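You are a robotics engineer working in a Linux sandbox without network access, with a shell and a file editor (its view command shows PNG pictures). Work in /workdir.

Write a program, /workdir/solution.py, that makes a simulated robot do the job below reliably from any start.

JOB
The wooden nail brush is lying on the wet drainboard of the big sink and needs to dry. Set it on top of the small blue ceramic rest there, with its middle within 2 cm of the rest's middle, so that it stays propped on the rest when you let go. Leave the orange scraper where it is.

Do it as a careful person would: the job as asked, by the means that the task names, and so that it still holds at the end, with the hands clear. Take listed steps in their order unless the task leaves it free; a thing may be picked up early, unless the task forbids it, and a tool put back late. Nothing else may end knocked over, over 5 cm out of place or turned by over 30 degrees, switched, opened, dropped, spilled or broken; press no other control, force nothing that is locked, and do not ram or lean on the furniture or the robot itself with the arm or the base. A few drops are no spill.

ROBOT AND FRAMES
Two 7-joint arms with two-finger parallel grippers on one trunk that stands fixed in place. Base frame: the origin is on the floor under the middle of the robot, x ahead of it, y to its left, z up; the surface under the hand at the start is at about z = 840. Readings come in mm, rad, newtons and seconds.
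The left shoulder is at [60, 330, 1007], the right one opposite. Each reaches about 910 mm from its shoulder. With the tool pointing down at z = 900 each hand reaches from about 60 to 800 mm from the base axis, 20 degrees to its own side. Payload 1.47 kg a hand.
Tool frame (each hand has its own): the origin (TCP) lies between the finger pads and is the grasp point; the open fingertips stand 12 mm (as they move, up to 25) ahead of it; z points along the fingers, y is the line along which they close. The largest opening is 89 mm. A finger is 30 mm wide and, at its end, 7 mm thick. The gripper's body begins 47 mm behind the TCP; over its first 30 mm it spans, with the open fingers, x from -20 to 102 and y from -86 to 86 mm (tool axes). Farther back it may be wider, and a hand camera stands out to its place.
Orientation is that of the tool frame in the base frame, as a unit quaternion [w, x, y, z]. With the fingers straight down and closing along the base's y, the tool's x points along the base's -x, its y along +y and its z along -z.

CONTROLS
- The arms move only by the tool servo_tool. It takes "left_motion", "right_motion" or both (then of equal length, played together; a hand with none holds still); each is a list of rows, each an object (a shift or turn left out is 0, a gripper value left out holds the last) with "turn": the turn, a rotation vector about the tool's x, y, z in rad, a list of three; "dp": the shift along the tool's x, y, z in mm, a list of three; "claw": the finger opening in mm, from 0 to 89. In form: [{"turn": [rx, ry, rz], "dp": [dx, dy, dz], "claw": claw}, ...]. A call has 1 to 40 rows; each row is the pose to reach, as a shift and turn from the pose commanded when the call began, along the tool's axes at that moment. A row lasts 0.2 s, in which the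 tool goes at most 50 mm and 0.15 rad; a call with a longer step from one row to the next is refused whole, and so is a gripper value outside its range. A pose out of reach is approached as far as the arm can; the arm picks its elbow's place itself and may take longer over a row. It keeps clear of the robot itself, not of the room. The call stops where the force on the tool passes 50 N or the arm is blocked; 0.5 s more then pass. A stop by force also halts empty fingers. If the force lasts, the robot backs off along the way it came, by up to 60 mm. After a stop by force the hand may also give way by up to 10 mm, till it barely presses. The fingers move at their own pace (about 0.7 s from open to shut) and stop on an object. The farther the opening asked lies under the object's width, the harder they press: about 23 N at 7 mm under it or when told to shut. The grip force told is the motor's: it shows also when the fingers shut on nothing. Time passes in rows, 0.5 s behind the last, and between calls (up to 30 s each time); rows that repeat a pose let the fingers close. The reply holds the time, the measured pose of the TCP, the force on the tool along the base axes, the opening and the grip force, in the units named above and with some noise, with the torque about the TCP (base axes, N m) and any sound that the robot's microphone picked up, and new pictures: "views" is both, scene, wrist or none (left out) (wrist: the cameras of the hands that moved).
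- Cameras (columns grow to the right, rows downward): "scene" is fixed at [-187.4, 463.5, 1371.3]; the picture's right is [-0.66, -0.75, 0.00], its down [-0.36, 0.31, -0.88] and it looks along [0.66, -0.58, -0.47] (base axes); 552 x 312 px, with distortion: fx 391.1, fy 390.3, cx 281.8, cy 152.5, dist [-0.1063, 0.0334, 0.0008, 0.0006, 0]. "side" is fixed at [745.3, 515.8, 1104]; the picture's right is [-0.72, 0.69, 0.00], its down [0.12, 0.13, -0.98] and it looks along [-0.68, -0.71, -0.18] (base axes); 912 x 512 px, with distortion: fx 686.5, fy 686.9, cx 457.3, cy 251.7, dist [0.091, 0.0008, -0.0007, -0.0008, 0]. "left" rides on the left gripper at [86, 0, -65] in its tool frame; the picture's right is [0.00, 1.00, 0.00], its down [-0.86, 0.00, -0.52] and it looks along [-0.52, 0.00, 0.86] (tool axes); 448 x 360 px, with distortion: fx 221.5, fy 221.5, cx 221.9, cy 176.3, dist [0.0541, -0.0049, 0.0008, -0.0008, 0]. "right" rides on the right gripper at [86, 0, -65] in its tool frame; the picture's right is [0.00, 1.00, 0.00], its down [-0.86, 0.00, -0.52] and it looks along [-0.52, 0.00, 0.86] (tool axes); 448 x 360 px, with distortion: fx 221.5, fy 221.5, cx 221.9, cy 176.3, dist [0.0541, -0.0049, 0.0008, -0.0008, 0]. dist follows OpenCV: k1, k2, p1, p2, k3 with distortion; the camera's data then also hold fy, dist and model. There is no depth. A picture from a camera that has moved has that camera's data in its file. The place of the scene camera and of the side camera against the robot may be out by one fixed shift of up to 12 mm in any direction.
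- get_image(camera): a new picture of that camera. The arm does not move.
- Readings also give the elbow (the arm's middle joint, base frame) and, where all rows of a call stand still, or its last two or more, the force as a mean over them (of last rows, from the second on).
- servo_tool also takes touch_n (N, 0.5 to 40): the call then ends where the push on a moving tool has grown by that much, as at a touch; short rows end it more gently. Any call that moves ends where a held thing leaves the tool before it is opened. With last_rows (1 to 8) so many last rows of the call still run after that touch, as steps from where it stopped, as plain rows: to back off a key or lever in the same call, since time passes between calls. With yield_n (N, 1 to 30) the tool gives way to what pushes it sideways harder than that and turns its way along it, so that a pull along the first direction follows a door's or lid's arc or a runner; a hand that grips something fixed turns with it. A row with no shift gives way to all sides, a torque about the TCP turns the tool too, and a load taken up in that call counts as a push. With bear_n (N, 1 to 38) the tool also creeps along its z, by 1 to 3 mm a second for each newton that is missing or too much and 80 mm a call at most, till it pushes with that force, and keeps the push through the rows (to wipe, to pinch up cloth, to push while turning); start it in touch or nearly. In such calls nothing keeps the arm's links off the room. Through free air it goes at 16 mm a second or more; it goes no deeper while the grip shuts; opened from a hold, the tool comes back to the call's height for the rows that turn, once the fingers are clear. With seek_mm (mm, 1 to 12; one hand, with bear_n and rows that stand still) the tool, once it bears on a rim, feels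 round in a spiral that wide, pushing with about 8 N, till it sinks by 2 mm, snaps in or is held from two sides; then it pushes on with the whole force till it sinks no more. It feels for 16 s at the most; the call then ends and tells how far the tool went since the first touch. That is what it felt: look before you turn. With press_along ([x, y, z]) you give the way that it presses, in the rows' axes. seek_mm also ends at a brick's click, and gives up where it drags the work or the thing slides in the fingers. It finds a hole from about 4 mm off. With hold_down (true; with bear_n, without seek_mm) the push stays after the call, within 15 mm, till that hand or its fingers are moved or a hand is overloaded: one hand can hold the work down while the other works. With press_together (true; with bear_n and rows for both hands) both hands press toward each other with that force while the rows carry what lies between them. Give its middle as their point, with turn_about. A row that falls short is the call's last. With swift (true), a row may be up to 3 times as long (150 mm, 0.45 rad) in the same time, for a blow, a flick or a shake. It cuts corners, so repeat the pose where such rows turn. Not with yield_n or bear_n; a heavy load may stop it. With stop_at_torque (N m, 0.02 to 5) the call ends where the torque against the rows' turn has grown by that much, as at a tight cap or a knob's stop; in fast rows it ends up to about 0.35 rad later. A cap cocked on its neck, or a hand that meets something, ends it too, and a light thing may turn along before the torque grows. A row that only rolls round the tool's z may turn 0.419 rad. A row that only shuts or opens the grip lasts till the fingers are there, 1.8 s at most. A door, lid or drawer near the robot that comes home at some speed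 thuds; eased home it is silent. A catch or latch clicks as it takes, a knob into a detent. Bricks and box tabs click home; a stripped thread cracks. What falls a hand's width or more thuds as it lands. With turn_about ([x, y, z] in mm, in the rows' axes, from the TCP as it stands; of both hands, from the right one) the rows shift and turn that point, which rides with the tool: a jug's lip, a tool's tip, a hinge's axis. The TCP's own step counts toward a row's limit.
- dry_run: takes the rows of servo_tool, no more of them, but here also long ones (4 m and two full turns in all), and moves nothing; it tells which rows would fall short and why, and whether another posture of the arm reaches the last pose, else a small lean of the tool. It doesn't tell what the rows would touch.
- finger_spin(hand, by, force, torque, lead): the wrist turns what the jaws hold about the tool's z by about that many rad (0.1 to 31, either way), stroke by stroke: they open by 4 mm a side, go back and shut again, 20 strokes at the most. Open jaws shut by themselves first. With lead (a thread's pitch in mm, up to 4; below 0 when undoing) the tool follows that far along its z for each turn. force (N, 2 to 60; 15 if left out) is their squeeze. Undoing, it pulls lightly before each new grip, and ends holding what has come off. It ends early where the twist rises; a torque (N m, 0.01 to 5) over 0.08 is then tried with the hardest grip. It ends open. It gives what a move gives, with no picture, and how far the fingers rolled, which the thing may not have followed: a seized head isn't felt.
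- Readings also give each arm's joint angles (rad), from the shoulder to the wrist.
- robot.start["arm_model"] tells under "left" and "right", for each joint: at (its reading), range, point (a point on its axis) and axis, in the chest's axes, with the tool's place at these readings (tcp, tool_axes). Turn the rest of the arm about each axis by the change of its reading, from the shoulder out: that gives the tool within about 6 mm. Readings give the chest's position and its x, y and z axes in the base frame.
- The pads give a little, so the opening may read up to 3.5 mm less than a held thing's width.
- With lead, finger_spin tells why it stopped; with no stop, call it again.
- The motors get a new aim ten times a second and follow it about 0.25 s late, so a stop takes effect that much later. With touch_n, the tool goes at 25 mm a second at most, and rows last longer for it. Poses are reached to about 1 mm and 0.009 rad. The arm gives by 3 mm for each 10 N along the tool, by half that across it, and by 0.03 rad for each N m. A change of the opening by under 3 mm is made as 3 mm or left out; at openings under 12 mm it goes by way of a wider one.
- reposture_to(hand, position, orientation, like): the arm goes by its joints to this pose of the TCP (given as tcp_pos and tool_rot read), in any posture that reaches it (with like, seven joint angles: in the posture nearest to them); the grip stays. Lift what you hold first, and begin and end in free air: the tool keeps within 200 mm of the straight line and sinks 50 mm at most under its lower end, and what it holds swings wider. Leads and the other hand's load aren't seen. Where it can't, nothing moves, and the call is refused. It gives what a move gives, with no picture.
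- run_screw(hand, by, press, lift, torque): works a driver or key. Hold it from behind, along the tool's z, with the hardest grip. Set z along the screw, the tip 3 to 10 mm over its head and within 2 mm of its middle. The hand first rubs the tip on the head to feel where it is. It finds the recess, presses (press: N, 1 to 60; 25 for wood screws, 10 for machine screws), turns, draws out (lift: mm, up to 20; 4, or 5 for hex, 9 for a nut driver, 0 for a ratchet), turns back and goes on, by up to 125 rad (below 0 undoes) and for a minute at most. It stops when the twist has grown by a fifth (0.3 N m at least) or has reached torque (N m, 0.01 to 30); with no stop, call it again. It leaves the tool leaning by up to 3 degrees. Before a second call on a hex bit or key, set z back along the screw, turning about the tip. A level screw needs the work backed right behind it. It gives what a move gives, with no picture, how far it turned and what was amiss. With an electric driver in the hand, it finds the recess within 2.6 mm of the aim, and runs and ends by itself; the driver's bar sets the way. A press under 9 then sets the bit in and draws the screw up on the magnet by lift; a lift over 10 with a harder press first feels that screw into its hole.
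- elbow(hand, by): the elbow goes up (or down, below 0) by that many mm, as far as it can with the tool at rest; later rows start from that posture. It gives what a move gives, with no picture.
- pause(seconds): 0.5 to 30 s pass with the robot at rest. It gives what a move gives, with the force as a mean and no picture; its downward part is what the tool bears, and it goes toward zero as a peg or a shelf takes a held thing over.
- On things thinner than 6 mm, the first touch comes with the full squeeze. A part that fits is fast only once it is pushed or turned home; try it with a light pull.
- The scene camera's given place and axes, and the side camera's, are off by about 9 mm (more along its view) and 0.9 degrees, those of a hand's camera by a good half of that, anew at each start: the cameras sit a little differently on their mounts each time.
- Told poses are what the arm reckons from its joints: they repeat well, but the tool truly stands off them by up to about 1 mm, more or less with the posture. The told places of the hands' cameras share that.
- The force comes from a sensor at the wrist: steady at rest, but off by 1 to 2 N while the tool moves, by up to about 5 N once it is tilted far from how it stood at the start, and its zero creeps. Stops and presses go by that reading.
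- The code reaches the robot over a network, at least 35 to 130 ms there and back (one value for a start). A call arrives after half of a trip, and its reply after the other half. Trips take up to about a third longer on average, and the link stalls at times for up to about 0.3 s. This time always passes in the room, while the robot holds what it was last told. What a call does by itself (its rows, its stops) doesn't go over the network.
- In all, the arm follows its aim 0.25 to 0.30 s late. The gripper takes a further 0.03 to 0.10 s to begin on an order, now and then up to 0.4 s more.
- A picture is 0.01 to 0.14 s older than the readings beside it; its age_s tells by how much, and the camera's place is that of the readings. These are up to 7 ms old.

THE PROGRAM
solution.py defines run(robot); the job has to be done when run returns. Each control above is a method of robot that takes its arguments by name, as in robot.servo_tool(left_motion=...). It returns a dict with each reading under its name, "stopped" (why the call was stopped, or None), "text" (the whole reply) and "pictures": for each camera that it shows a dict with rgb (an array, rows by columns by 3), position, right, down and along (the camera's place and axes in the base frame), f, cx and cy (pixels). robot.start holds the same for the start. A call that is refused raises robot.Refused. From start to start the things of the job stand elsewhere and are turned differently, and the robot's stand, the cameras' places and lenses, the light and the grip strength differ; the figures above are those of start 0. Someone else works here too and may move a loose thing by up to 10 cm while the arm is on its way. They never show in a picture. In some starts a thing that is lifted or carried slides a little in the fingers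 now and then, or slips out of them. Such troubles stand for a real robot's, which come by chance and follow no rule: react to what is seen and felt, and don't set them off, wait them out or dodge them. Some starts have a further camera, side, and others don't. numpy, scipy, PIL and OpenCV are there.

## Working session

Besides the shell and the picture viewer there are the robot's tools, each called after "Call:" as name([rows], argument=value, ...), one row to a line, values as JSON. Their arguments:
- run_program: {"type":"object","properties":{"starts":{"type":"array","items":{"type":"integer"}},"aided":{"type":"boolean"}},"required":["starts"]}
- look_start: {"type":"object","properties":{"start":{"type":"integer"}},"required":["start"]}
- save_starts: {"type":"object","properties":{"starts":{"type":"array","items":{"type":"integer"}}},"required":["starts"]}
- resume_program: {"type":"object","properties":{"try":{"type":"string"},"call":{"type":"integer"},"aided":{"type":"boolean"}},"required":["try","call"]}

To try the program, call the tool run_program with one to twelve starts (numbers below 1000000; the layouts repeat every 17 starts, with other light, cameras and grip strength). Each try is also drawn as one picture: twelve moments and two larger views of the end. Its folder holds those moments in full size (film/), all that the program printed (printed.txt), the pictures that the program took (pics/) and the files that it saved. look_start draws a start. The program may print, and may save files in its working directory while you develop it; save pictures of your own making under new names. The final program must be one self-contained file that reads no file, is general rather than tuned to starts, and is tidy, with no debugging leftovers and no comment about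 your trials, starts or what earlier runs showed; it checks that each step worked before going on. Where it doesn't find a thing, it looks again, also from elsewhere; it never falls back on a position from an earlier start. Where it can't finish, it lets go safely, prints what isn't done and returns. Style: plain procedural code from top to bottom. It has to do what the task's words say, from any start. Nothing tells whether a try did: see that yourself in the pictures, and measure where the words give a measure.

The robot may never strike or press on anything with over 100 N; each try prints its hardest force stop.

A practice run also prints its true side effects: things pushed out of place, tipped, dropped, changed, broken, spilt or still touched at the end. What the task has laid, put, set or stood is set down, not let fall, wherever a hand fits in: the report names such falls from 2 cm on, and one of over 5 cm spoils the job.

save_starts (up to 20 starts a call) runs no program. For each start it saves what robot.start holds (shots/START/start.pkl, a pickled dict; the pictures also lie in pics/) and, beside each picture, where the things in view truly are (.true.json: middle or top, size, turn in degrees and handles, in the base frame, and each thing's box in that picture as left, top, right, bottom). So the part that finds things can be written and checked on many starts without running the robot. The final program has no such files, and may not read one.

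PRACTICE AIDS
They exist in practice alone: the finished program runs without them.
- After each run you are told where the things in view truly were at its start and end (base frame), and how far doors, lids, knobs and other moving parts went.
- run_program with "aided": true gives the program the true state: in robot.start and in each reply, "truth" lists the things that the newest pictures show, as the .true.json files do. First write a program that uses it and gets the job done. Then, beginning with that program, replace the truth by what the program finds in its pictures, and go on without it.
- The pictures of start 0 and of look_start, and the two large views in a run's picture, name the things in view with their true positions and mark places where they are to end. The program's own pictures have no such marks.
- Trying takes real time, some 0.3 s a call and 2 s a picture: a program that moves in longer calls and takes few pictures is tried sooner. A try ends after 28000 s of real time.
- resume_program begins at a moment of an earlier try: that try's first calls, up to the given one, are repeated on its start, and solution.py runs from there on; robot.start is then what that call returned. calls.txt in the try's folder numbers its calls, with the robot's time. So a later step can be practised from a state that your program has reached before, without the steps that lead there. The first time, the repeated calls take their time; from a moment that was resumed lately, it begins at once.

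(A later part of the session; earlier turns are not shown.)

Call:
run_program(starts=[700533,27424,405795,465659,188306,165731,297329,75960,373118,339149,914078,675339])

```text
start 700533: the program ran to its end; ended at 81 s after 39 calls; force stops 0; side effects: none; picture: runs/045_start700533/film.png
truly, at the start (base frame, mm): nail brush middle [537.0, 110.0, 857.0], turned 135.0 degrees; chopstick rest middle [501.0, -132.0, 847.0], turned 75.0 degrees
truly, at the end (base frame, mm): nail brush middle [507.0, -122.0, 872.0], turned 136.0 degrees; chopstick rest middle [501.0, -132.0, 847.0], turned 75.0 degrees; dough scraper middle [797.0, -9.0, 841.0], turned 135.0 degrees; hand soap pump middle [529.0, -790.0, 1254.0], slid to -0.0 (shut 0.0, open 16.0); hand sink hot tap middle [632.0, -703.0, 952.0], turned to 0.0 degrees (shut 0.0, open 80.0)
truly, parts that move: hand soap pump slides from 0 (shut) to 16 (open) mm: -0 at the start, -0 to -0 on the way, -0 at the end; hand sink hot tap turns from 0 (shut) to 80 (open) degrees: 0 at the start, 0 to 0 on the way, 0 at the end
Things are not where they were; planning anew.
The brush lies on the rest.

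start 27424: the program ran to its end; ended at 56 s after 32 calls; force stops 0; side effects: none; picture: runs/045_start27424/film.png
truly, at the start (base frame, mm): nail brush middle [509.0, 35.0, 857.0], turned 180.0 degrees; chopstick rest middle [294.0, -130.0, 847.0], turned -79.0 degrees; dough scraper middle [570.0, 144.0, 841.0], turned 180.0 degrees
truly, at the end (base frame, mm): nail brush middle [293.0, -124.0, 872.0], turned -179.0 degrees; chopstick rest middle [294.0, -130.0, 847.0], turned -79.0 degrees; dough scraper middle [570.0, 144.0, 841.0], turned 180.0 degrees
The brush lies on the rest.

start 405795: the program ran to its end; ended at 55 s after 32 calls; force stops 0; side effects: none; picture: runs/045_start405795/film.png
truly, at the start (base frame, mm): nail brush middle [284.0, 230.0, 857.0], turned 180.0 degrees; chopstick rest middle [309.0, 167.0, 847.0], turned 4.0 degrees; dough scraper middle [570.0, 212.0, 841.0], turned 180.0 degrees
truly, at the end (base frame, mm): nail brush middle [309.0, 167.0, 872.0], turned -177.0 degrees; chopstick rest middle [309.0, 167.0, 847.0], turned 4.0 degrees; dough scraper middle [570.0, 212.0, 841.0], turned 180.0 degrees
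The brush lies on the rest.

start 465659: the program ran to its end; ended at 55 s after 32 calls; force stops 0; side effects: none; picture: runs/045_start465659/film.png
truly, at the start (base frame, mm): nail brush middle [337.0, -1.0, 857.0], turned 180.0 degrees; chopstick rest middle [386.0, -187.0, 847.0], turned 6.0 degrees; dough scraper middle [481.0, -30.0, 841.0], turned 180.0 degrees
truly, at the end (base frame, mm): nail brush middle [383.0, -184.0, 872.0], turned -174.0 degrees; chopstick rest middle [386.0, -187.0, 847.0], turned 6.0 degrees; dough scraper middle [481.0, -30.0, 841.0], turned 180.0 degrees
The brush lies on the rest.

start 188306: the program ran to its end; ended at 81 s after 40 calls; force stops 0; side effects: none; picture: runs/045_start188306/film.png
truly, at the start (base frame, mm): nail brush middle [537.0, 110.0, 857.0], turned 135.0 degrees; chopstick rest middle [501.0, -132.0, 847.0], turned 75.0 degrees
truly, at the end (base frame, mm): nail brush middle [504.0, -123.0, 872.0], turned 126.0 degrees; chopstick rest middle [501.0, -132.0, 847.0], turned 75.0 degrees; dough scraper middle [797.0, -9.0, 841.0], turned 135.0 degrees; hand sink hot tap middle [632.0, -703.0, 952.0], turned to 0.0 degrees (shut 0.0, open 80.0)
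truly, parts that move: hand sink hot tap turns from 0 (shut) to 80 (open) degrees: 0 at the start, 0 to 0 on the way, 0 at the end
Things are not where they were; planning anew.
The brush lies on the rest.

start 165731: the program ran to its end; ended at 60 s after 34 calls; force stops 0; side effects: none; picture: runs/045_start165731/film.png
truly, at the start (base frame, mm): nail brush middle [350.0, -95.0, 857.0], turned 180.0 degrees; chopstick rest middle [819.0, -94.0, 847.0], turned -115.0 degrees; dough scraper middle [728.0, 20.0, 841.0], turned 180.0 degrees
truly, at the end (base frame, mm): nail brush middle [819.0, -93.0, 872.0], turned 45.0 degrees; chopstick rest middle [819.0, -94.0, 847.0], turned -115.0 degrees; dough scraper middle [728.0, 20.0, 841.0], turned 180.0 degrees; hand sink hot tap middle [944.0, -450.0, 952.0], turned to 0.0 degrees (shut 0.0, open 80.0)
truly, parts that move: hand sink hot tap turns from 0 (shut) to 80 (open) degrees: 0 at the start, 0 to 0 on the way, 0 at the end
The brush lies on the rest.

start 297329: the program ran to its end; ended at 57 s after 32 calls; force stops 0; side effects: none; picture: runs/045_start297329/film.png
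truly, at the start (base frame, mm): nail brush middle [428.0, 181.0, 857.0], turned 180.0 degrees; chopstick rest middle [377.0, 64.0, 847.0], turned -104.0 degrees; dough scraper middle [570.0, -74.0, 841.0], turned 180.0 degrees
truly, at the end (base frame, mm): nail brush middle [377.0, 64.0, 872.0], turned -103.0 degrees; chopstick rest middle [377.0, 64.0, 847.0], turned -104.0 degrees; dough scraper middle [570.0, -74.0, 841.0], turned 180.0 degrees
truly, parts that move: sanitize bay drain poppet slides from 0 (shut) to 22 (open) mm: -0 at the start, -0 to -0 on the way, -0 at the end
The brush lies on the rest.

start 75960: the program ran to its end; ended at 61 s after 33 calls; force stops 0; side effects: none; picture: runs/045_start75960/film.png
truly, at the start (base frame, mm): nail brush middle [540.0, 7.0, 857.0], turned 180.0 degrees; chopstick rest middle [647.0, 116.0, 847.0], turned -162.0 degrees; dough scraper middle [660.0, 20.0, 841.0], turned 180.0 degrees
truly, at the end (base frame, mm): nail brush middle [647.0, 116.0, 872.0], turned -162.0 degrees; chopstick rest middle [647.0, 116.0, 847.0], turned -162.0 degrees; dough scraper middle [660.0, 20.0, 841.0], turned 180.0 degrees
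The brush lies on the rest.

start 373118: the program ran to its end; ended at 66 s after 39 calls; force stops 0; side effects: none; picture: runs/045_start373118/film.png
truly, at the start (base frame, mm): nail brush middle [374.0, 77.0, 857.0], turned 180.0 degrees; chopstick rest middle [549.0, 113.0, 847.0], turned 86.0 degrees; dough scraper middle [620.0, 125.0, 841.0], turned 180.0 degrees
truly, at the end (base frame, mm): nail brush middle [548.0, 113.0, 872.0], turned 86.0 degrees; chopstick rest middle [549.0, 113.0, 847.0], turned 86.0 degrees; dough scraper middle [620.0, 125.0, 841.0], turned 180.0 degrees
Things are not where they were; planning anew.
The brush lies on the rest.

start 339149: the program ran to its end; ended at 64 s after 32 calls; force stops 0; side effects: none; picture: runs/045_start339149/film.png
truly, at the start (base frame, mm): nail brush middle [428.0, 181.0, 857.0], turned 180.0 degrees; chopstick rest middle [377.0, 64.0, 847.0], turned -104.0 degrees; dough scraper middle [570.0, -74.0, 841.0], turned 180.0 degrees
truly, at the end (base frame, mm): nail brush middle [377.0, 64.0, 872.0], turned 76.0 degrees; chopstick rest middle [377.0, 64.0, 847.0], turned -104.0 degrees; dough scraper middle [570.0, -74.0, 841.0], turned 180.0 degrees
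truly, parts that move: sanitize bay drain poppet slides from 0 (shut) to 22 (open) mm: -0 at the start, -0 to -0 on the way, -0 at the end
The brush lies on the rest.

start 914078: the program ran to its end; ended at 57 s after 32 calls; force stops 0; side effects: none; picture: runs/045_start914078/film.png
truly, at the start (base frame, mm): nail brush middle [284.0, 230.0, 857.0], turned -180.0 degrees; chopstick rest middle [309.0, 167.0, 847.0], turned 4.0 degrees; dough scraper middle [570.0, 212.0, 841.0], turned 180.0 degrees
truly, at the end (base frame, mm): nail brush middle [308.0, 167.0, 872.0], turned -176.0 degrees; chopstick rest middle [309.0, 167.0, 847.0], turned 4.0 degrees; dough scraper middle [570.0, 212.0, 841.0], turned 180.0 degrees
The brush lies on the rest.

start 675339: the program ran to its end; ended at 63 s after 37 calls; force stops 0; side effects: none; picture: runs/045_start675339/film.png
truly, at the start (base frame, mm): nail brush middle [537.0, 110.0, 857.0], turned 135.0 degrees; chopstick rest middle [501.0, -132.0, 847.0], turned 75.0 degrees; dough scraper middle [797.0, -9.0, 841.0], turned 135.0 degrees
truly, at the end (base frame, mm): nail brush middle [503.0, -124.0, 872.0], turned 125.0 degrees; chopstick rest middle [502.0, -132.0, 847.0], turned 75.0 degrees; dough scraper middle [797.0, -9.0, 841.0], turned 135.0 degrees; hand sink hot tap middle [632.0, -703.0, 952.0], turned to 0.0 degrees (shut 0.0, open 80.0)
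truly, parts that move: hand sink hot tap turns from 0 (shut) to 80 (open) degrees: 0 at the start, 0 to 0 on the way, 0 at the end
The brush lies on the rest.
```

Call:
run_program(starts=[8500,8501,8502,8503,8504,8505,8506,8507,8508,8509,8510,8511])

```text
start 8500: the program ran to its end; ended at 79 s after 40 calls; force stops 0; side effects: none; picture: runs/046_start8500/film.png
truly, at the start (base frame, mm): nail brush middle [333.0, -35.0, 857.0], turned 180.0 degrees; chopstick rest middle [359.0, 134.0, 847.0], turned -17.0 degrees; dough scraper middle [549.0, 20.0, 841.0], turned 180.0 degrees
truly, at the end (base frame, mm): nail brush middle [359.0, 134.0, 872.0], turned 164.0 degrees; chopstick rest middle [359.0, 134.0, 847.0], turned -17.0 degrees; dough scraper middle [549.0, 20.0, 841.0], turned 180.0 degrees
Things are not where they were; planning anew.
The brush lies on the rest.

start 8501: the program ran to its end; ended at 53 s after 33 calls; force stops 0; side effects: none; picture: runs/046_start8501/film.png
truly, at the start (base frame, mm): nail brush middle [563.0, 84.0, 857.0], turned 180.0 degrees; chopstick rest middle [426.0, 144.0, 847.0], turned -40.0 degrees; dough scraper middle [526.0, 20.0, 841.0], turned 180.0 degrees
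truly, at the end (base frame, mm): nail brush middle [427.0, 144.0, 872.0], turned -168.0 degrees; chopstick rest middle [426.0, 144.0, 847.0], turned -40.0 degrees; dough scraper middle [526.0, 20.0, 841.0], turned 180.0 degrees
The brush lies on the rest.

start 8502: the program ran to its end; ended at 56 s after 33 calls; force stops 0; side effects: none; picture: runs/046_start8502/film.png
truly, at the start (base frame, mm): nail brush middle [374.0, 77.0, 857.0], turned 180.0 degrees; chopstick rest middle [549.0, 113.0, 847.0], turned 86.0 degrees; dough scraper middle [620.0, 125.0, 841.0], turned 180.0 degrees
truly, at the end (base frame, mm): nail brush middle [549.0, 113.0, 872.0], turned 86.0 degrees; chopstick rest middle [549.0, 113.0, 847.0], turned 86.0 degrees; dough scraper middle [620.0, 125.0, 841.0], turned 180.0 degrees
The brush lies on the rest.

start 8503: the program ran to its end; ended at 57 s after 33 calls; force stops 0; side effects: none; picture: runs/046_start8503/film.png
truly, at the start (base frame, mm): nail brush middle [509.0, 35.0, 857.0], turned -180.0 degrees; chopstick rest middle [294.0, -130.0, 847.0], turned -79.0 degrees; dough scraper middle [570.0, 144.0, 841.0], turned 180.0 degrees
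truly, at the end (base frame, mm): nail brush middle [293.0, -124.0, 872.0], turned -169.0 degrees; chopstick rest middle [294.0, -130.0, 847.0], turned -79.0 degrees; dough scraper middle [570.0, 144.0, 841.0], turned 180.0 degrees
The brush lies on the rest.

start 8504: the program ran to its end; ended at 105 s after 61 calls; force stops 0; side effects: none; picture: runs/046_start8504/film.png
truly, at the start (base frame, mm): nail brush middle [540.0, 7.0, 857.0], turned 180.0 degrees; chopstick rest middle [647.0, 116.0, 847.0], turned -162.0 degrees; dough scraper middle [660.0, 20.0, 841.0], turned 180.0 degrees
truly, at the end (base frame, mm): nail brush middle [649.0, 116.0, 872.0], turned -163.0 degrees; chopstick rest middle [647.0, 116.0, 847.0], turned -162.0 degrees; dough scraper middle [660.0, 20.0, 841.0], turned 180.0 degrees
Things are not where they were; planning anew.
The brush has slipped out of the fingers; looking for it.
The brush lies on the rest.

start 8505: the program ran to its end; ended at 65 s after 41 calls; force stops 0; side effects: none; picture: runs/046_start8505/film.png
truly, at the start (base frame, mm): nail brush middle [284.0, 230.0, 857.0], turned 180.0 degrees; chopstick rest middle [309.0, 167.0, 847.0], turned 4.0 degrees; dough scraper middle [570.0, 212.0, 841.0], turned 180.0 degrees
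truly, at the end (base frame, mm): nail brush middle [308.0, 167.0, 872.0], turned -176.0 degrees; chopstick rest middle [309.0, 167.0, 847.0], turned 4.0 degrees; dough scraper middle [570.0, 212.0, 841.0], turned 180.0 degrees
Things are not where they were; planning anew.
The brush lies on the rest.

start 8506: the program ran to its end; ended at 64 s after 40 calls; force stops 0; side effects: none; picture: runs/046_start8506/film.png
truly, at the start (base frame, mm): nail brush middle [656.0, 186.0, 857.0], turned 180.0 degrees; chopstick rest middle [455.0, 136.0, 847.0], turned -175.0 degrees; dough scraper middle [661.0, 70.0, 841.0], turned 180.0 degrees
truly, at the end (base frame, mm): nail brush middle [455.0, 136.0, 872.0], turned -175.0 degrees; chopstick rest middle [455.0, 136.0, 847.0], turned -175.0 degrees; dough scraper middle [661.0, 70.0, 841.0], turned 180.0 degrees
truly, parts that move: sanitize bay drain poppet slides from 0 (shut) to 22 (open) mm: -0 at the start, -0 to -0 on the way, -0 at the end
Things are not where they were; planning anew.
The brush lies on the rest.

start 8507: the program ran to its end; ended at 97 s after 53 calls; force stops 0; side effects: none; picture: runs/046_start8507/film.png
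truly, at the start (base frame, mm): nail brush middle [524.0, 145.0, 857.0], turned 180.0 degrees; chopstick rest middle [525.0, -126.0, 847.0], turned -1.0 degrees; dough scraper middle [581.0, -30.0, 841.0], turned 180.0 degrees
truly, at the end (base frame, mm): nail brush middle [526.0, -126.0, 872.0], turned 179.0 degrees; chopstick rest middle [525.0, -126.0, 847.0], turned -1.0 degrees; dough scraper middle [581.0, -30.0, 841.0], turned 180.0 degrees
truly, parts that move: sanitize bay drain poppet slides from 0 (shut) to 22 (open) mm: -0 at the start, -0 to -0 on the way, -0 at the end
The brush has slipped out of the fingers; looking for it.
The brush lies on the rest.

start 8508: the program ran to its end; ended at 63 s after 32 calls; force stops 0; side effects: none; picture: runs/046_start8508/film.png
truly, at the start (base frame, mm): nail brush middle [614.0, 31.0, 857.0], turned 180.0 degrees; chopstick rest middle [359.0, 74.0, 847.0], turned -111.0 degrees; dough scraper middle [733.0, 70.0, 841.0], turned 180.0 degrees
truly, at the end (base frame, mm): nail brush middle [358.0, 74.0, 872.0], turned -171.0 degrees; chopstick rest middle [359.0, 74.0, 847.0], turned -111.0 degrees; dough scraper middle [733.0, 70.0, 841.0], turned 180.0 degrees
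The brush lies on the rest.

start 8509: the program ran to its end; ended at 63 s after 33 calls; force stops 0; side effects: none; picture: runs/046_start8509/film.png
truly, at the start (base frame, mm): nail brush middle [659.0, -110.0, 857.0], turned 180.0 degrees; chopstick rest middle [428.0, -145.0, 847.0], turned -36.0 degrees; dough scraper middle [683.0, -30.0, 841.0], turned 180.0 degrees
truly, at the end (base frame, mm): nail brush middle [429.0, -145.0, 872.0], turned 145.0 degrees; chopstick rest middle [428.0, -145.0, 847.0], turned -36.0 degrees; dough scraper middle [683.0, -30.0, 841.0], turned 180.0 degrees
The brush lies on the rest.

start 8510: the program ran to its end; ended at 55 s after 32 calls; force stops 0; side effects: none; picture: runs/046_start8510/film.png
truly, at the start (base frame, mm): nail brush middle [421.0, 97.0, 857.0], turned 180.0 degrees; chopstick rest middle [310.0, 63.0, 847.0], turned 17.0 degrees; dough scraper middle [464.0, -30.0, 841.0], turned 180.0 degrees
truly, at the end (base frame, mm): nail brush middle [310.0, 63.0, 872.0], turned -163.0 degrees; chopstick rest middle [310.0, 63.0, 847.0], turned 17.0 degrees; dough scraper middle [464.0, -30.0, 841.0], turned 180.0 degrees
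The brush lies on the rest.

start 8511: the program ran to its end; ended at 63 s after 34 calls; force stops 0; side effects: none; picture: runs/046_start8511/film.png
truly, at the start (base frame, mm): nail brush middle [345.0, 124.0, 857.0], turned 180.0 degrees; chopstick rest middle [541.0, -38.0, 847.0], turned -165.0 degrees; dough scraper middle [570.0, 52.0, 841.0], turned 180.0 degrees
truly, at the end (base frame, mm): nail brush middle [541.0, -37.0, 872.0], turned -165.0 degrees; chopstick rest middle [541.0, -39.0, 847.0], turned -165.0 degrees; dough scraper middle [570.0, 52.0, 841.0], turned 180.0 degrees
The brush lies on the rest.
```

View /workdir/runs/046_start8507/film.png

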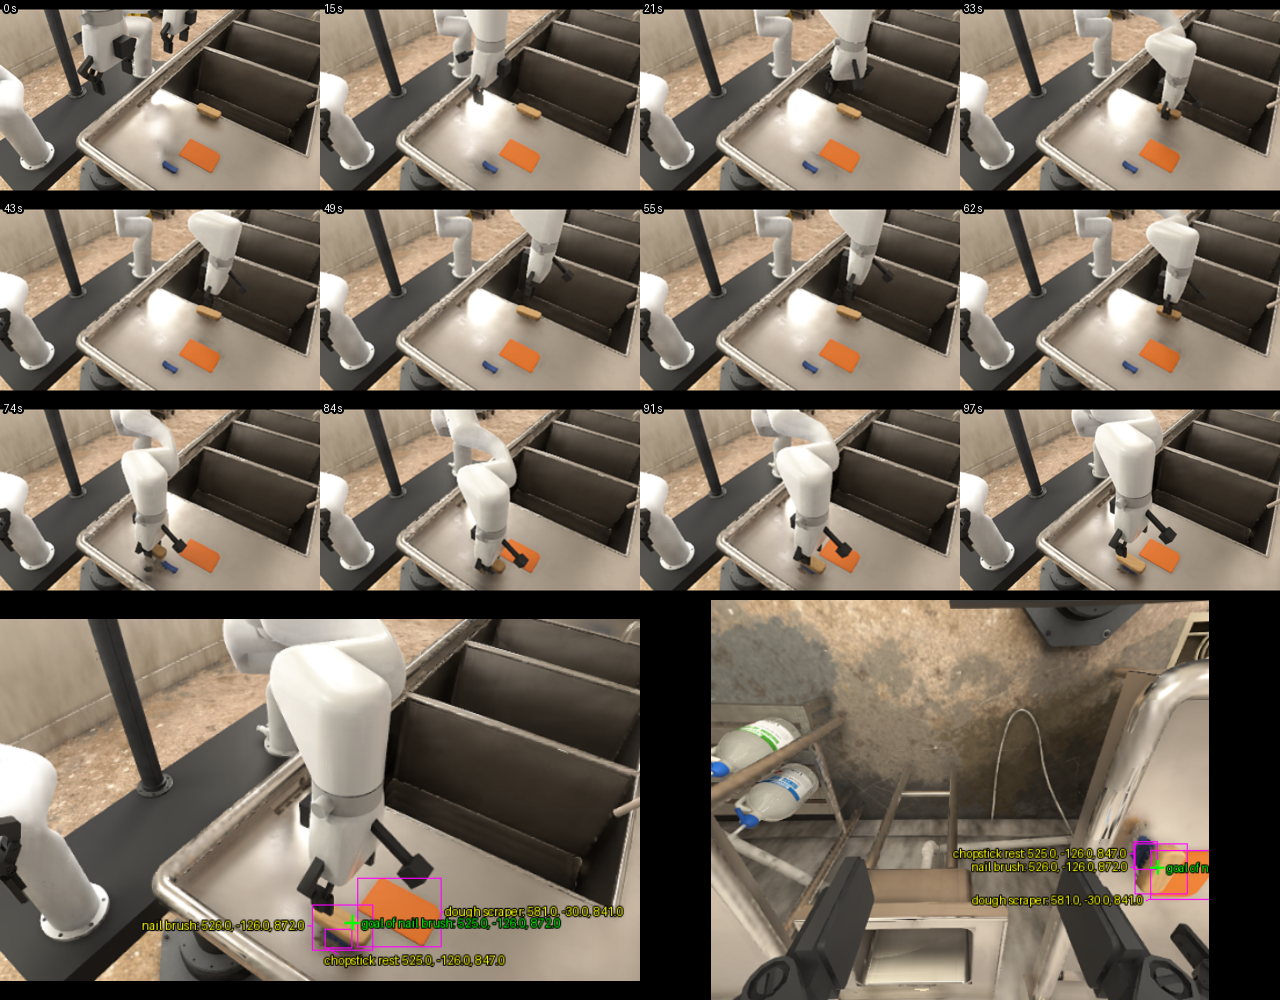

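View /workdir/runs/045_start700533/film.png

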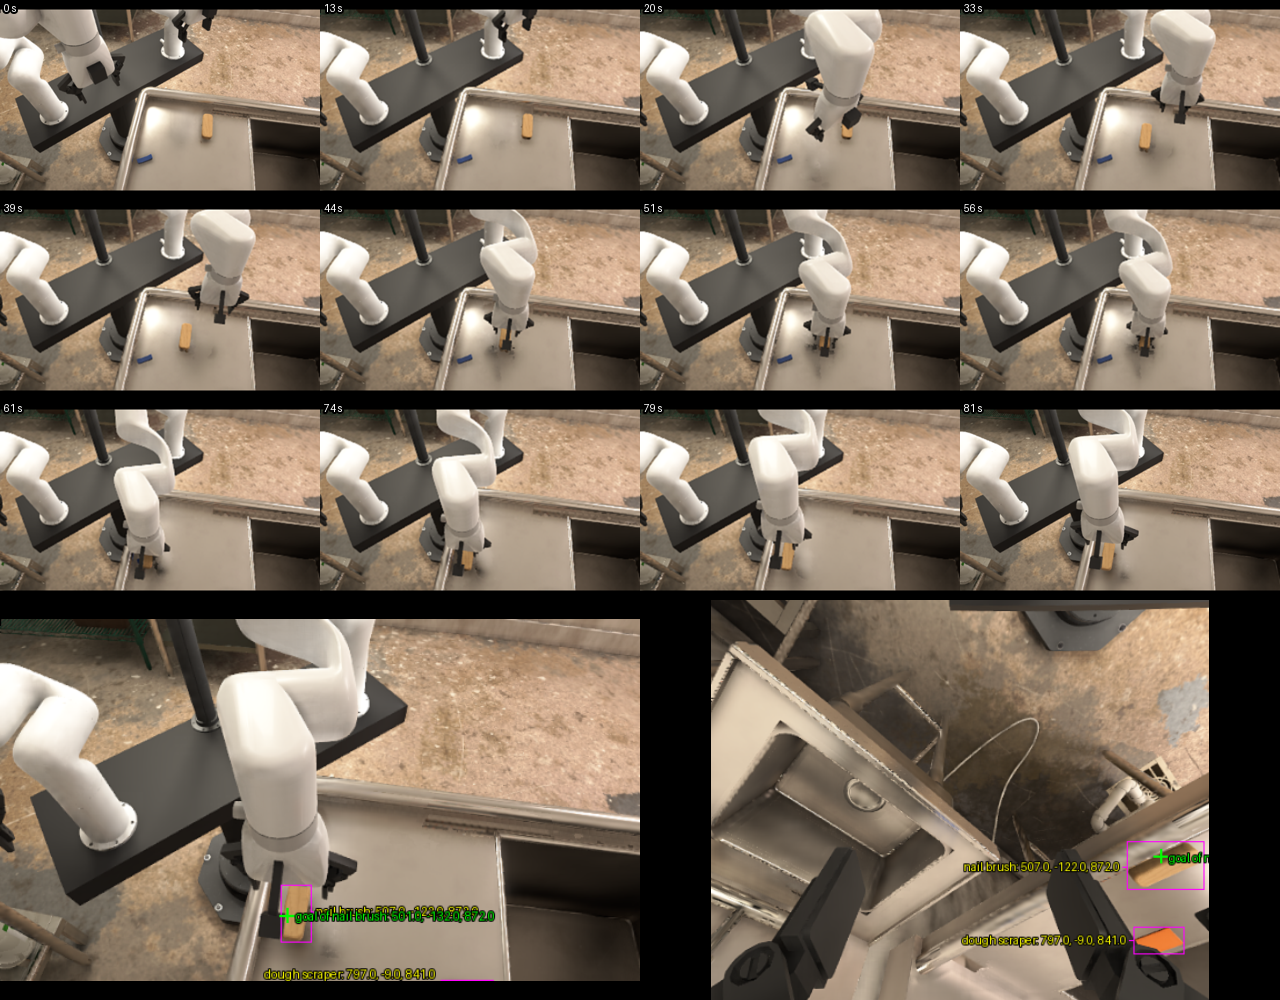

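Call:
run_program(starts=[8512,8513,8514,8515,8516,656436,241387,590214,833901,47112,318650,762048])

```text
start 8512: the program ran to its end; ended at 58 s after 32 calls; force stops 0; side effects: none; picture: runs/047_start8512/film.png
truly, at the start (base frame, mm): nail brush middle [337.0, -1.0, 857.0], turned 180.0 degrees; chopstick rest middle [386.0, -187.0, 847.0], turned 6.0 degrees; dough scraper middle [481.0, -30.0, 841.0], turned 180.0 degrees
truly, at the end (base frame, mm): nail brush middle [385.0, -184.0, 872.0], turned -174.0 degrees; chopstick rest middle [386.0, -187.0, 847.0], turned 6.0 degrees; dough scraper middle [481.0, -30.0, 841.0], turned 180.0 degrees
The brush lies on the rest.

start 8513: the program ran to its end; ended at 63 s after 34 calls; force stops 0; side effects: none; picture: runs/047_start8513/film.png
truly, at the start (base frame, mm): nail brush middle [411.0, 13.0, 857.0], turned 180.0 degrees; chopstick rest middle [602.0, -75.0, 847.0], turned -6.0 degrees; dough scraper middle [682.0, 20.0, 841.0], turned 180.0 degrees
truly, at the end (base frame, mm): nail brush middle [602.0, -76.0, 872.0], turned 174.0 degrees; chopstick rest middle [602.0, -75.0, 847.0], turned -6.0 degrees; dough scraper middle [682.0, 20.0, 841.0], turned 180.0 degrees
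The brush lies on the rest.

start 8514: the program ran to its end; ended at 68 s after 32 calls; force stops 0; side effects: none; picture: runs/047_start8514/film.png
truly, at the start (base frame, mm): nail brush middle [537.0, 110.0, 857.0], turned 135.0 degrees; chopstick rest middle [501.0, -132.0, 847.0], turned 75.0 degrees
truly, at the end (base frame, mm): nail brush middle [507.0, -121.0, 872.0], turned 136.0 degrees; chopstick rest middle [501.0, -132.0, 847.0], turned 75.0 degrees; dough scraper middle [797.0, -9.0, 841.0], turned 135.0 degrees; hand sink hot tap middle [632.0, -703.0, 952.0], turned to 0.0 degrees (shut 0.0, open 80.0)
truly, parts that move: hand sink hot tap turns from 0 (shut) to 80 (open) degrees: 0 at the start, 0 to 0 on the way, 0 at the end
The brush lies on the rest.

start 8515: the program ran to its end; ended at 127 s after 76 calls; force stops 0; side effects: none; picture: runs/047_start8515/film.png
truly, at the start (base frame, mm): nail brush middle [350.0, -95.0, 857.0], turned 180.0 degrees; chopstick rest middle [819.0, -94.0, 847.0], turned -115.0 degrees; dough scraper middle [728.0, 20.0, 841.0], turned 180.0 degrees
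truly, at the end (base frame, mm): nail brush middle [819.0, -94.0, 872.0], turned -176.0 degrees; chopstick rest middle [819.0, -95.0, 847.0], turned -115.0 degrees; dough scraper middle [728.0, 20.0, 841.0], turned 180.0 degrees; hand sink hot tap middle [944.0, -450.0, 952.0], turned to 0.0 degrees (shut 0.0, open 80.0)
truly, parts that move: hand sink hot tap turns from 0 (shut) to 80 (open) degrees: 0 at the start, 0 to 0 on the way, 0 at the end
The brush has slipped out of the fingers; looking for it.
The brush has slipped out of the fingers; looking for it.
The brush lies on the rest.

start 8516: the program ran to its end; ended at 80 s after 39 calls; force stops 0; side effects: none; picture: runs/047_start8516/film.png
truly, at the start (base frame, mm): nail brush middle [428.0, 181.0, 857.0], turned 180.0 degrees; chopstick rest middle [377.0, 64.0, 847.0], turned -104.0 degrees; dough scraper middle [570.0, -74.0, 841.0], turned 180.0 degrees
truly, at the end (base frame, mm): nail brush middle [377.0, 64.0, 872.0], turned 77.0 degrees; chopstick rest middle [377.0, 64.0, 847.0], turned -104.0 degrees; dough scraper middle [570.0, -74.0, 841.0], turned 180.0 degrees
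Things are not where they were; planning anew.
The brush lies on the rest.

start 656436: the program ran to its end; ended at 68 s after 34 calls; force stops 0; side effects: none; picture: runs/047_start656436/film.png
truly, at the start (base frame, mm): nail brush middle [350.0, -95.0, 857.0], turned 180.0 degrees; chopstick rest middle [819.0, -94.0, 847.0], turned -115.0 degrees; dough scraper middle [728.0, 20.0, 841.0], turned 180.0 degrees
truly, at the end (base frame, mm): nail brush middle [819.0, -95.0, 872.0], turned -135.0 degrees; chopstick rest middle [819.0, -94.0, 847.0], turned -115.0 degrees; dough scraper middle [728.0, 20.0, 841.0], turned 180.0 degrees; hand sink hot tap middle [944.0, -450.0, 952.0], turned to 0.0 degrees (shut 0.0, open 80.0)
truly, parts that move: hand sink hot tap turns from 0 (shut) to 80 (open) degrees: 0 at the start, 0 to 0 on the way, 0 at the end
The brush lies on the rest.

start 241387: the program ran to its end; ended at 76 s after 40 calls; force stops 0; side effects: none; picture: runs/047_start241387/film.png
truly, at the start (base frame, mm): nail brush middle [540.0, 7.0, 857.0], turned -180.0 degrees; chopstick rest middle [647.0, 116.0, 847.0], turned -162.0 degrees; dough scraper middle [660.0, 20.0, 841.0], turned 180.0 degrees
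truly, at the end (base frame, mm): nail brush middle [648.0, 116.0, 872.0], turned -162.0 degrees; chopstick rest middle [647.0, 116.0, 847.0], turned -162.0 degrees; dough scraper middle [660.0, 20.0, 841.0], turned 180.0 degrees
Things are not where they were; planning anew.
The brush lies on the rest.

start 590214: the program ran to its end; ended at 118 s after 61 calls; force stops 0; side effects: none; picture: runs/047_start590214/film.png
truly, at the start (base frame, mm): nail brush middle [614.0, 31.0, 857.0], turned 180.0 degrees; chopstick rest middle [359.0, 74.0, 847.0], turned -111.0 degrees; dough scraper middle [733.0, 70.0, 841.0], turned 180.0 degrees
truly, at the end (base frame, mm): nail brush middle [360.0, 75.0, 872.0], turned -110.0 degrees; chopstick rest middle [359.0, 74.0, 847.0], turned -111.0 degrees; dough scraper middle [733.0, 70.0, 841.0], turned 180.0 degrees
Things are not where they were; planning anew.
The brush has slipped out of the fingers; looking for it.
The brush lies on the rest.

start 833901: the program ran to its end; ended at 58 s after 32 calls; force stops 0; side effects: none; picture: runs/047_start833901/film.png
truly, at the start (base frame, mm): nail brush middle [333.0, -35.0, 857.0], turned -180.0 degrees; chopstick rest middle [359.0, 134.0, 847.0], turned -17.0 degrees; dough scraper middle [549.0, 20.0, 841.0], turned 180.0 degrees
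truly, at the end (base frame, mm): nail brush middle [358.0, 133.0, 872.0], turned 173.0 degrees; chopstick rest middle [359.0, 134.0, 847.0], turned -17.0 degrees; dough scraper middle [549.0, 20.0, 841.0], turned 180.0 degrees
The brush lies on the rest.

start 47112: the program ran to its end; ended at 57 s after 32 calls; force stops 0; side effects: none; picture: runs/047_start47112/film.png
truly, at the start (base frame, mm): nail brush middle [284.0, 230.0, 857.0], turned 180.0 degrees; chopstick rest middle [309.0, 167.0, 847.0], turned 4.0 degrees; dough scraper middle [570.0, 212.0, 841.0], turned 180.0 degrees
truly, at the end (base frame, mm): nail brush middle [309.0, 166.0, 872.0], turned -176.0 degrees; chopstick rest middle [309.0, 167.0, 847.0], turned 4.0 degrees; dough scraper middle [570.0, 212.0, 841.0], turned 180.0 degrees
The brush lies on the rest.

start 318650: the program ran to its end; ended at 69 s after 39 calls; force stops 0; side effects: none; picture: runs/047_start318650/film.png
truly, at the start (base frame, mm): nail brush middle [374.0, 77.0, 857.0], turned 180.0 degrees; chopstick rest middle [549.0, 113.0, 847.0], turned 86.0 degrees; dough scraper middle [620.0, 125.0, 841.0], turned 180.0 degrees
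truly, at the end (base frame, mm): nail brush middle [549.0, 113.0, 872.0], turned 85.0 degrees; chopstick rest middle [549.0, 113.0, 847.0], turned 86.0 degrees; dough scraper middle [620.0, 125.0, 841.0], turned 180.0 degrees
Things are not where they were; planning anew.
The brush lies on the rest.

start 762048: the program ran to its end; ended at 74 s after 35 calls; force stops 0; side effects: none; picture: runs/047_start762048/film.png
truly, at the start (base frame, mm): nail brush middle [656.0, 186.0, 857.0], turned 180.0 degrees; chopstick rest middle [455.0, 136.0, 847.0], turned -175.0 degrees; dough scraper middle [661.0, 70.0, 841.0], turned 180.0 degrees
truly, at the end (base frame, mm): nail brush middle [456.0, 136.0, 872.0], turned -175.0 degrees; chopstick rest middle [455.0, 136.0, 847.0], turned -175.0 degrees; dough scraper middle [661.0, 70.0, 841.0], turned 180.0 degrees
The brush lies on the rest.
```

View /workdir/runs/047_start8515/film.png

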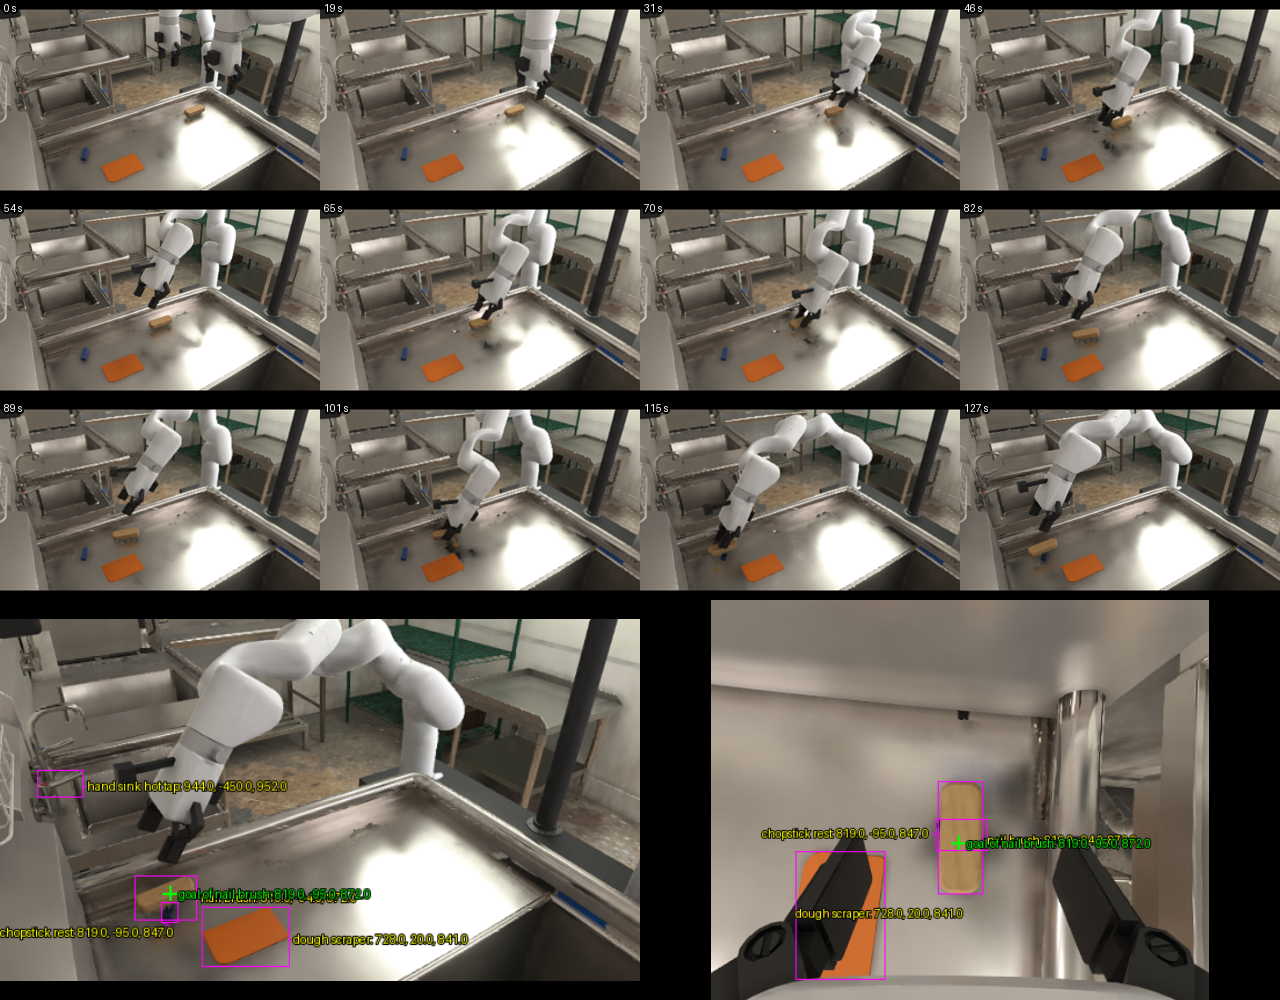

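```bash
cd /workdir && cmp solution.py runs/047_start762048/solution.py && cmp solution.py runs/045_start700533/solution.py && echo same; wc -l solution.py; grep -n "^import\|^from\|#" solution.py; grep -c "truth\|pickle\|open(" solution.py; grep -l slipped runs/04[567]_*/printed.txt; python - <<'E'
import ast,re
s=open('/workdir/solution.py').read(); t=ast.parse(s)
names=[n.name for n in t.body if isinstance(n,ast.FunctionDef)]+[x.id for n in t.body if isinstance(n,ast.Assign) for g in n.targets for x in ast.walk(g) if isinstance(x,ast.Name)]
print('unused:',[n for n in names if len(re.findall(r'\b'+n+r'\b',s))<2])
E
```

```text
same
1033 solution.py
7:import itertools
9:import cv2
10:import numpy as np
11:from numpy.linalg import inv, norm
12:from scipy.ndimage import map_coordinates
13:from scipy.optimize import least_squares
14:from scipy.spatial.transform import Rotation
16:# The drainboard's frame lies at the basin's near corner: x to the back, y into the basin.
22:# The brush's frame lies in its middle, z from the bristles to the wood. The rest's lies under its middle.
23:BRUSH = np.array([47.6, 18.0, 16.7])        # half sizes
25:REST = np.array([25.5, 7.6, 14.7])          # half length, half width, height
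26:LIES = (0.0, np.pi, 1.45, -1.45)            # the brush's roll on its bristles, its back and its sides
28:OPEN, GRIP, SLIDE = 89.0, 26.0, 13.0        # openings of the fingers
29:PAD = 13.0                  # from the TCP to the part of the pads that takes the wood
32:LOOK_HEIGHT = 120.0         # of the empty hand over its grasp, for looking and travelling
33:CARRY_HEIGHT = 16.0         # of the carried brush over its place on the rest
34:# Offsets from the rest, along and across the hand's heading, at which the camera sees it past the held brush.
38:# ---------------------------------------------------------------- geometry
124:# ---------------------------------------------------------------- pictures
412:# ---------------------------------------------------------------- moving
495:# ---------------------------------------------------------------- planning
666:# ---------------------------------------------------------------- looking
793:    if on_its_back(tool @ job["hold"]):       # the bristles hide the far end, and with it the pitch
805:# ---------------------------------------------------------------- the steps of the job
0
runs/046_start8504/printed.txt
runs/046_start8507/printed.txt
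runs/047_start590214/printed.txt
runs/047_start8515/printed.txt
unused: ['run']
```

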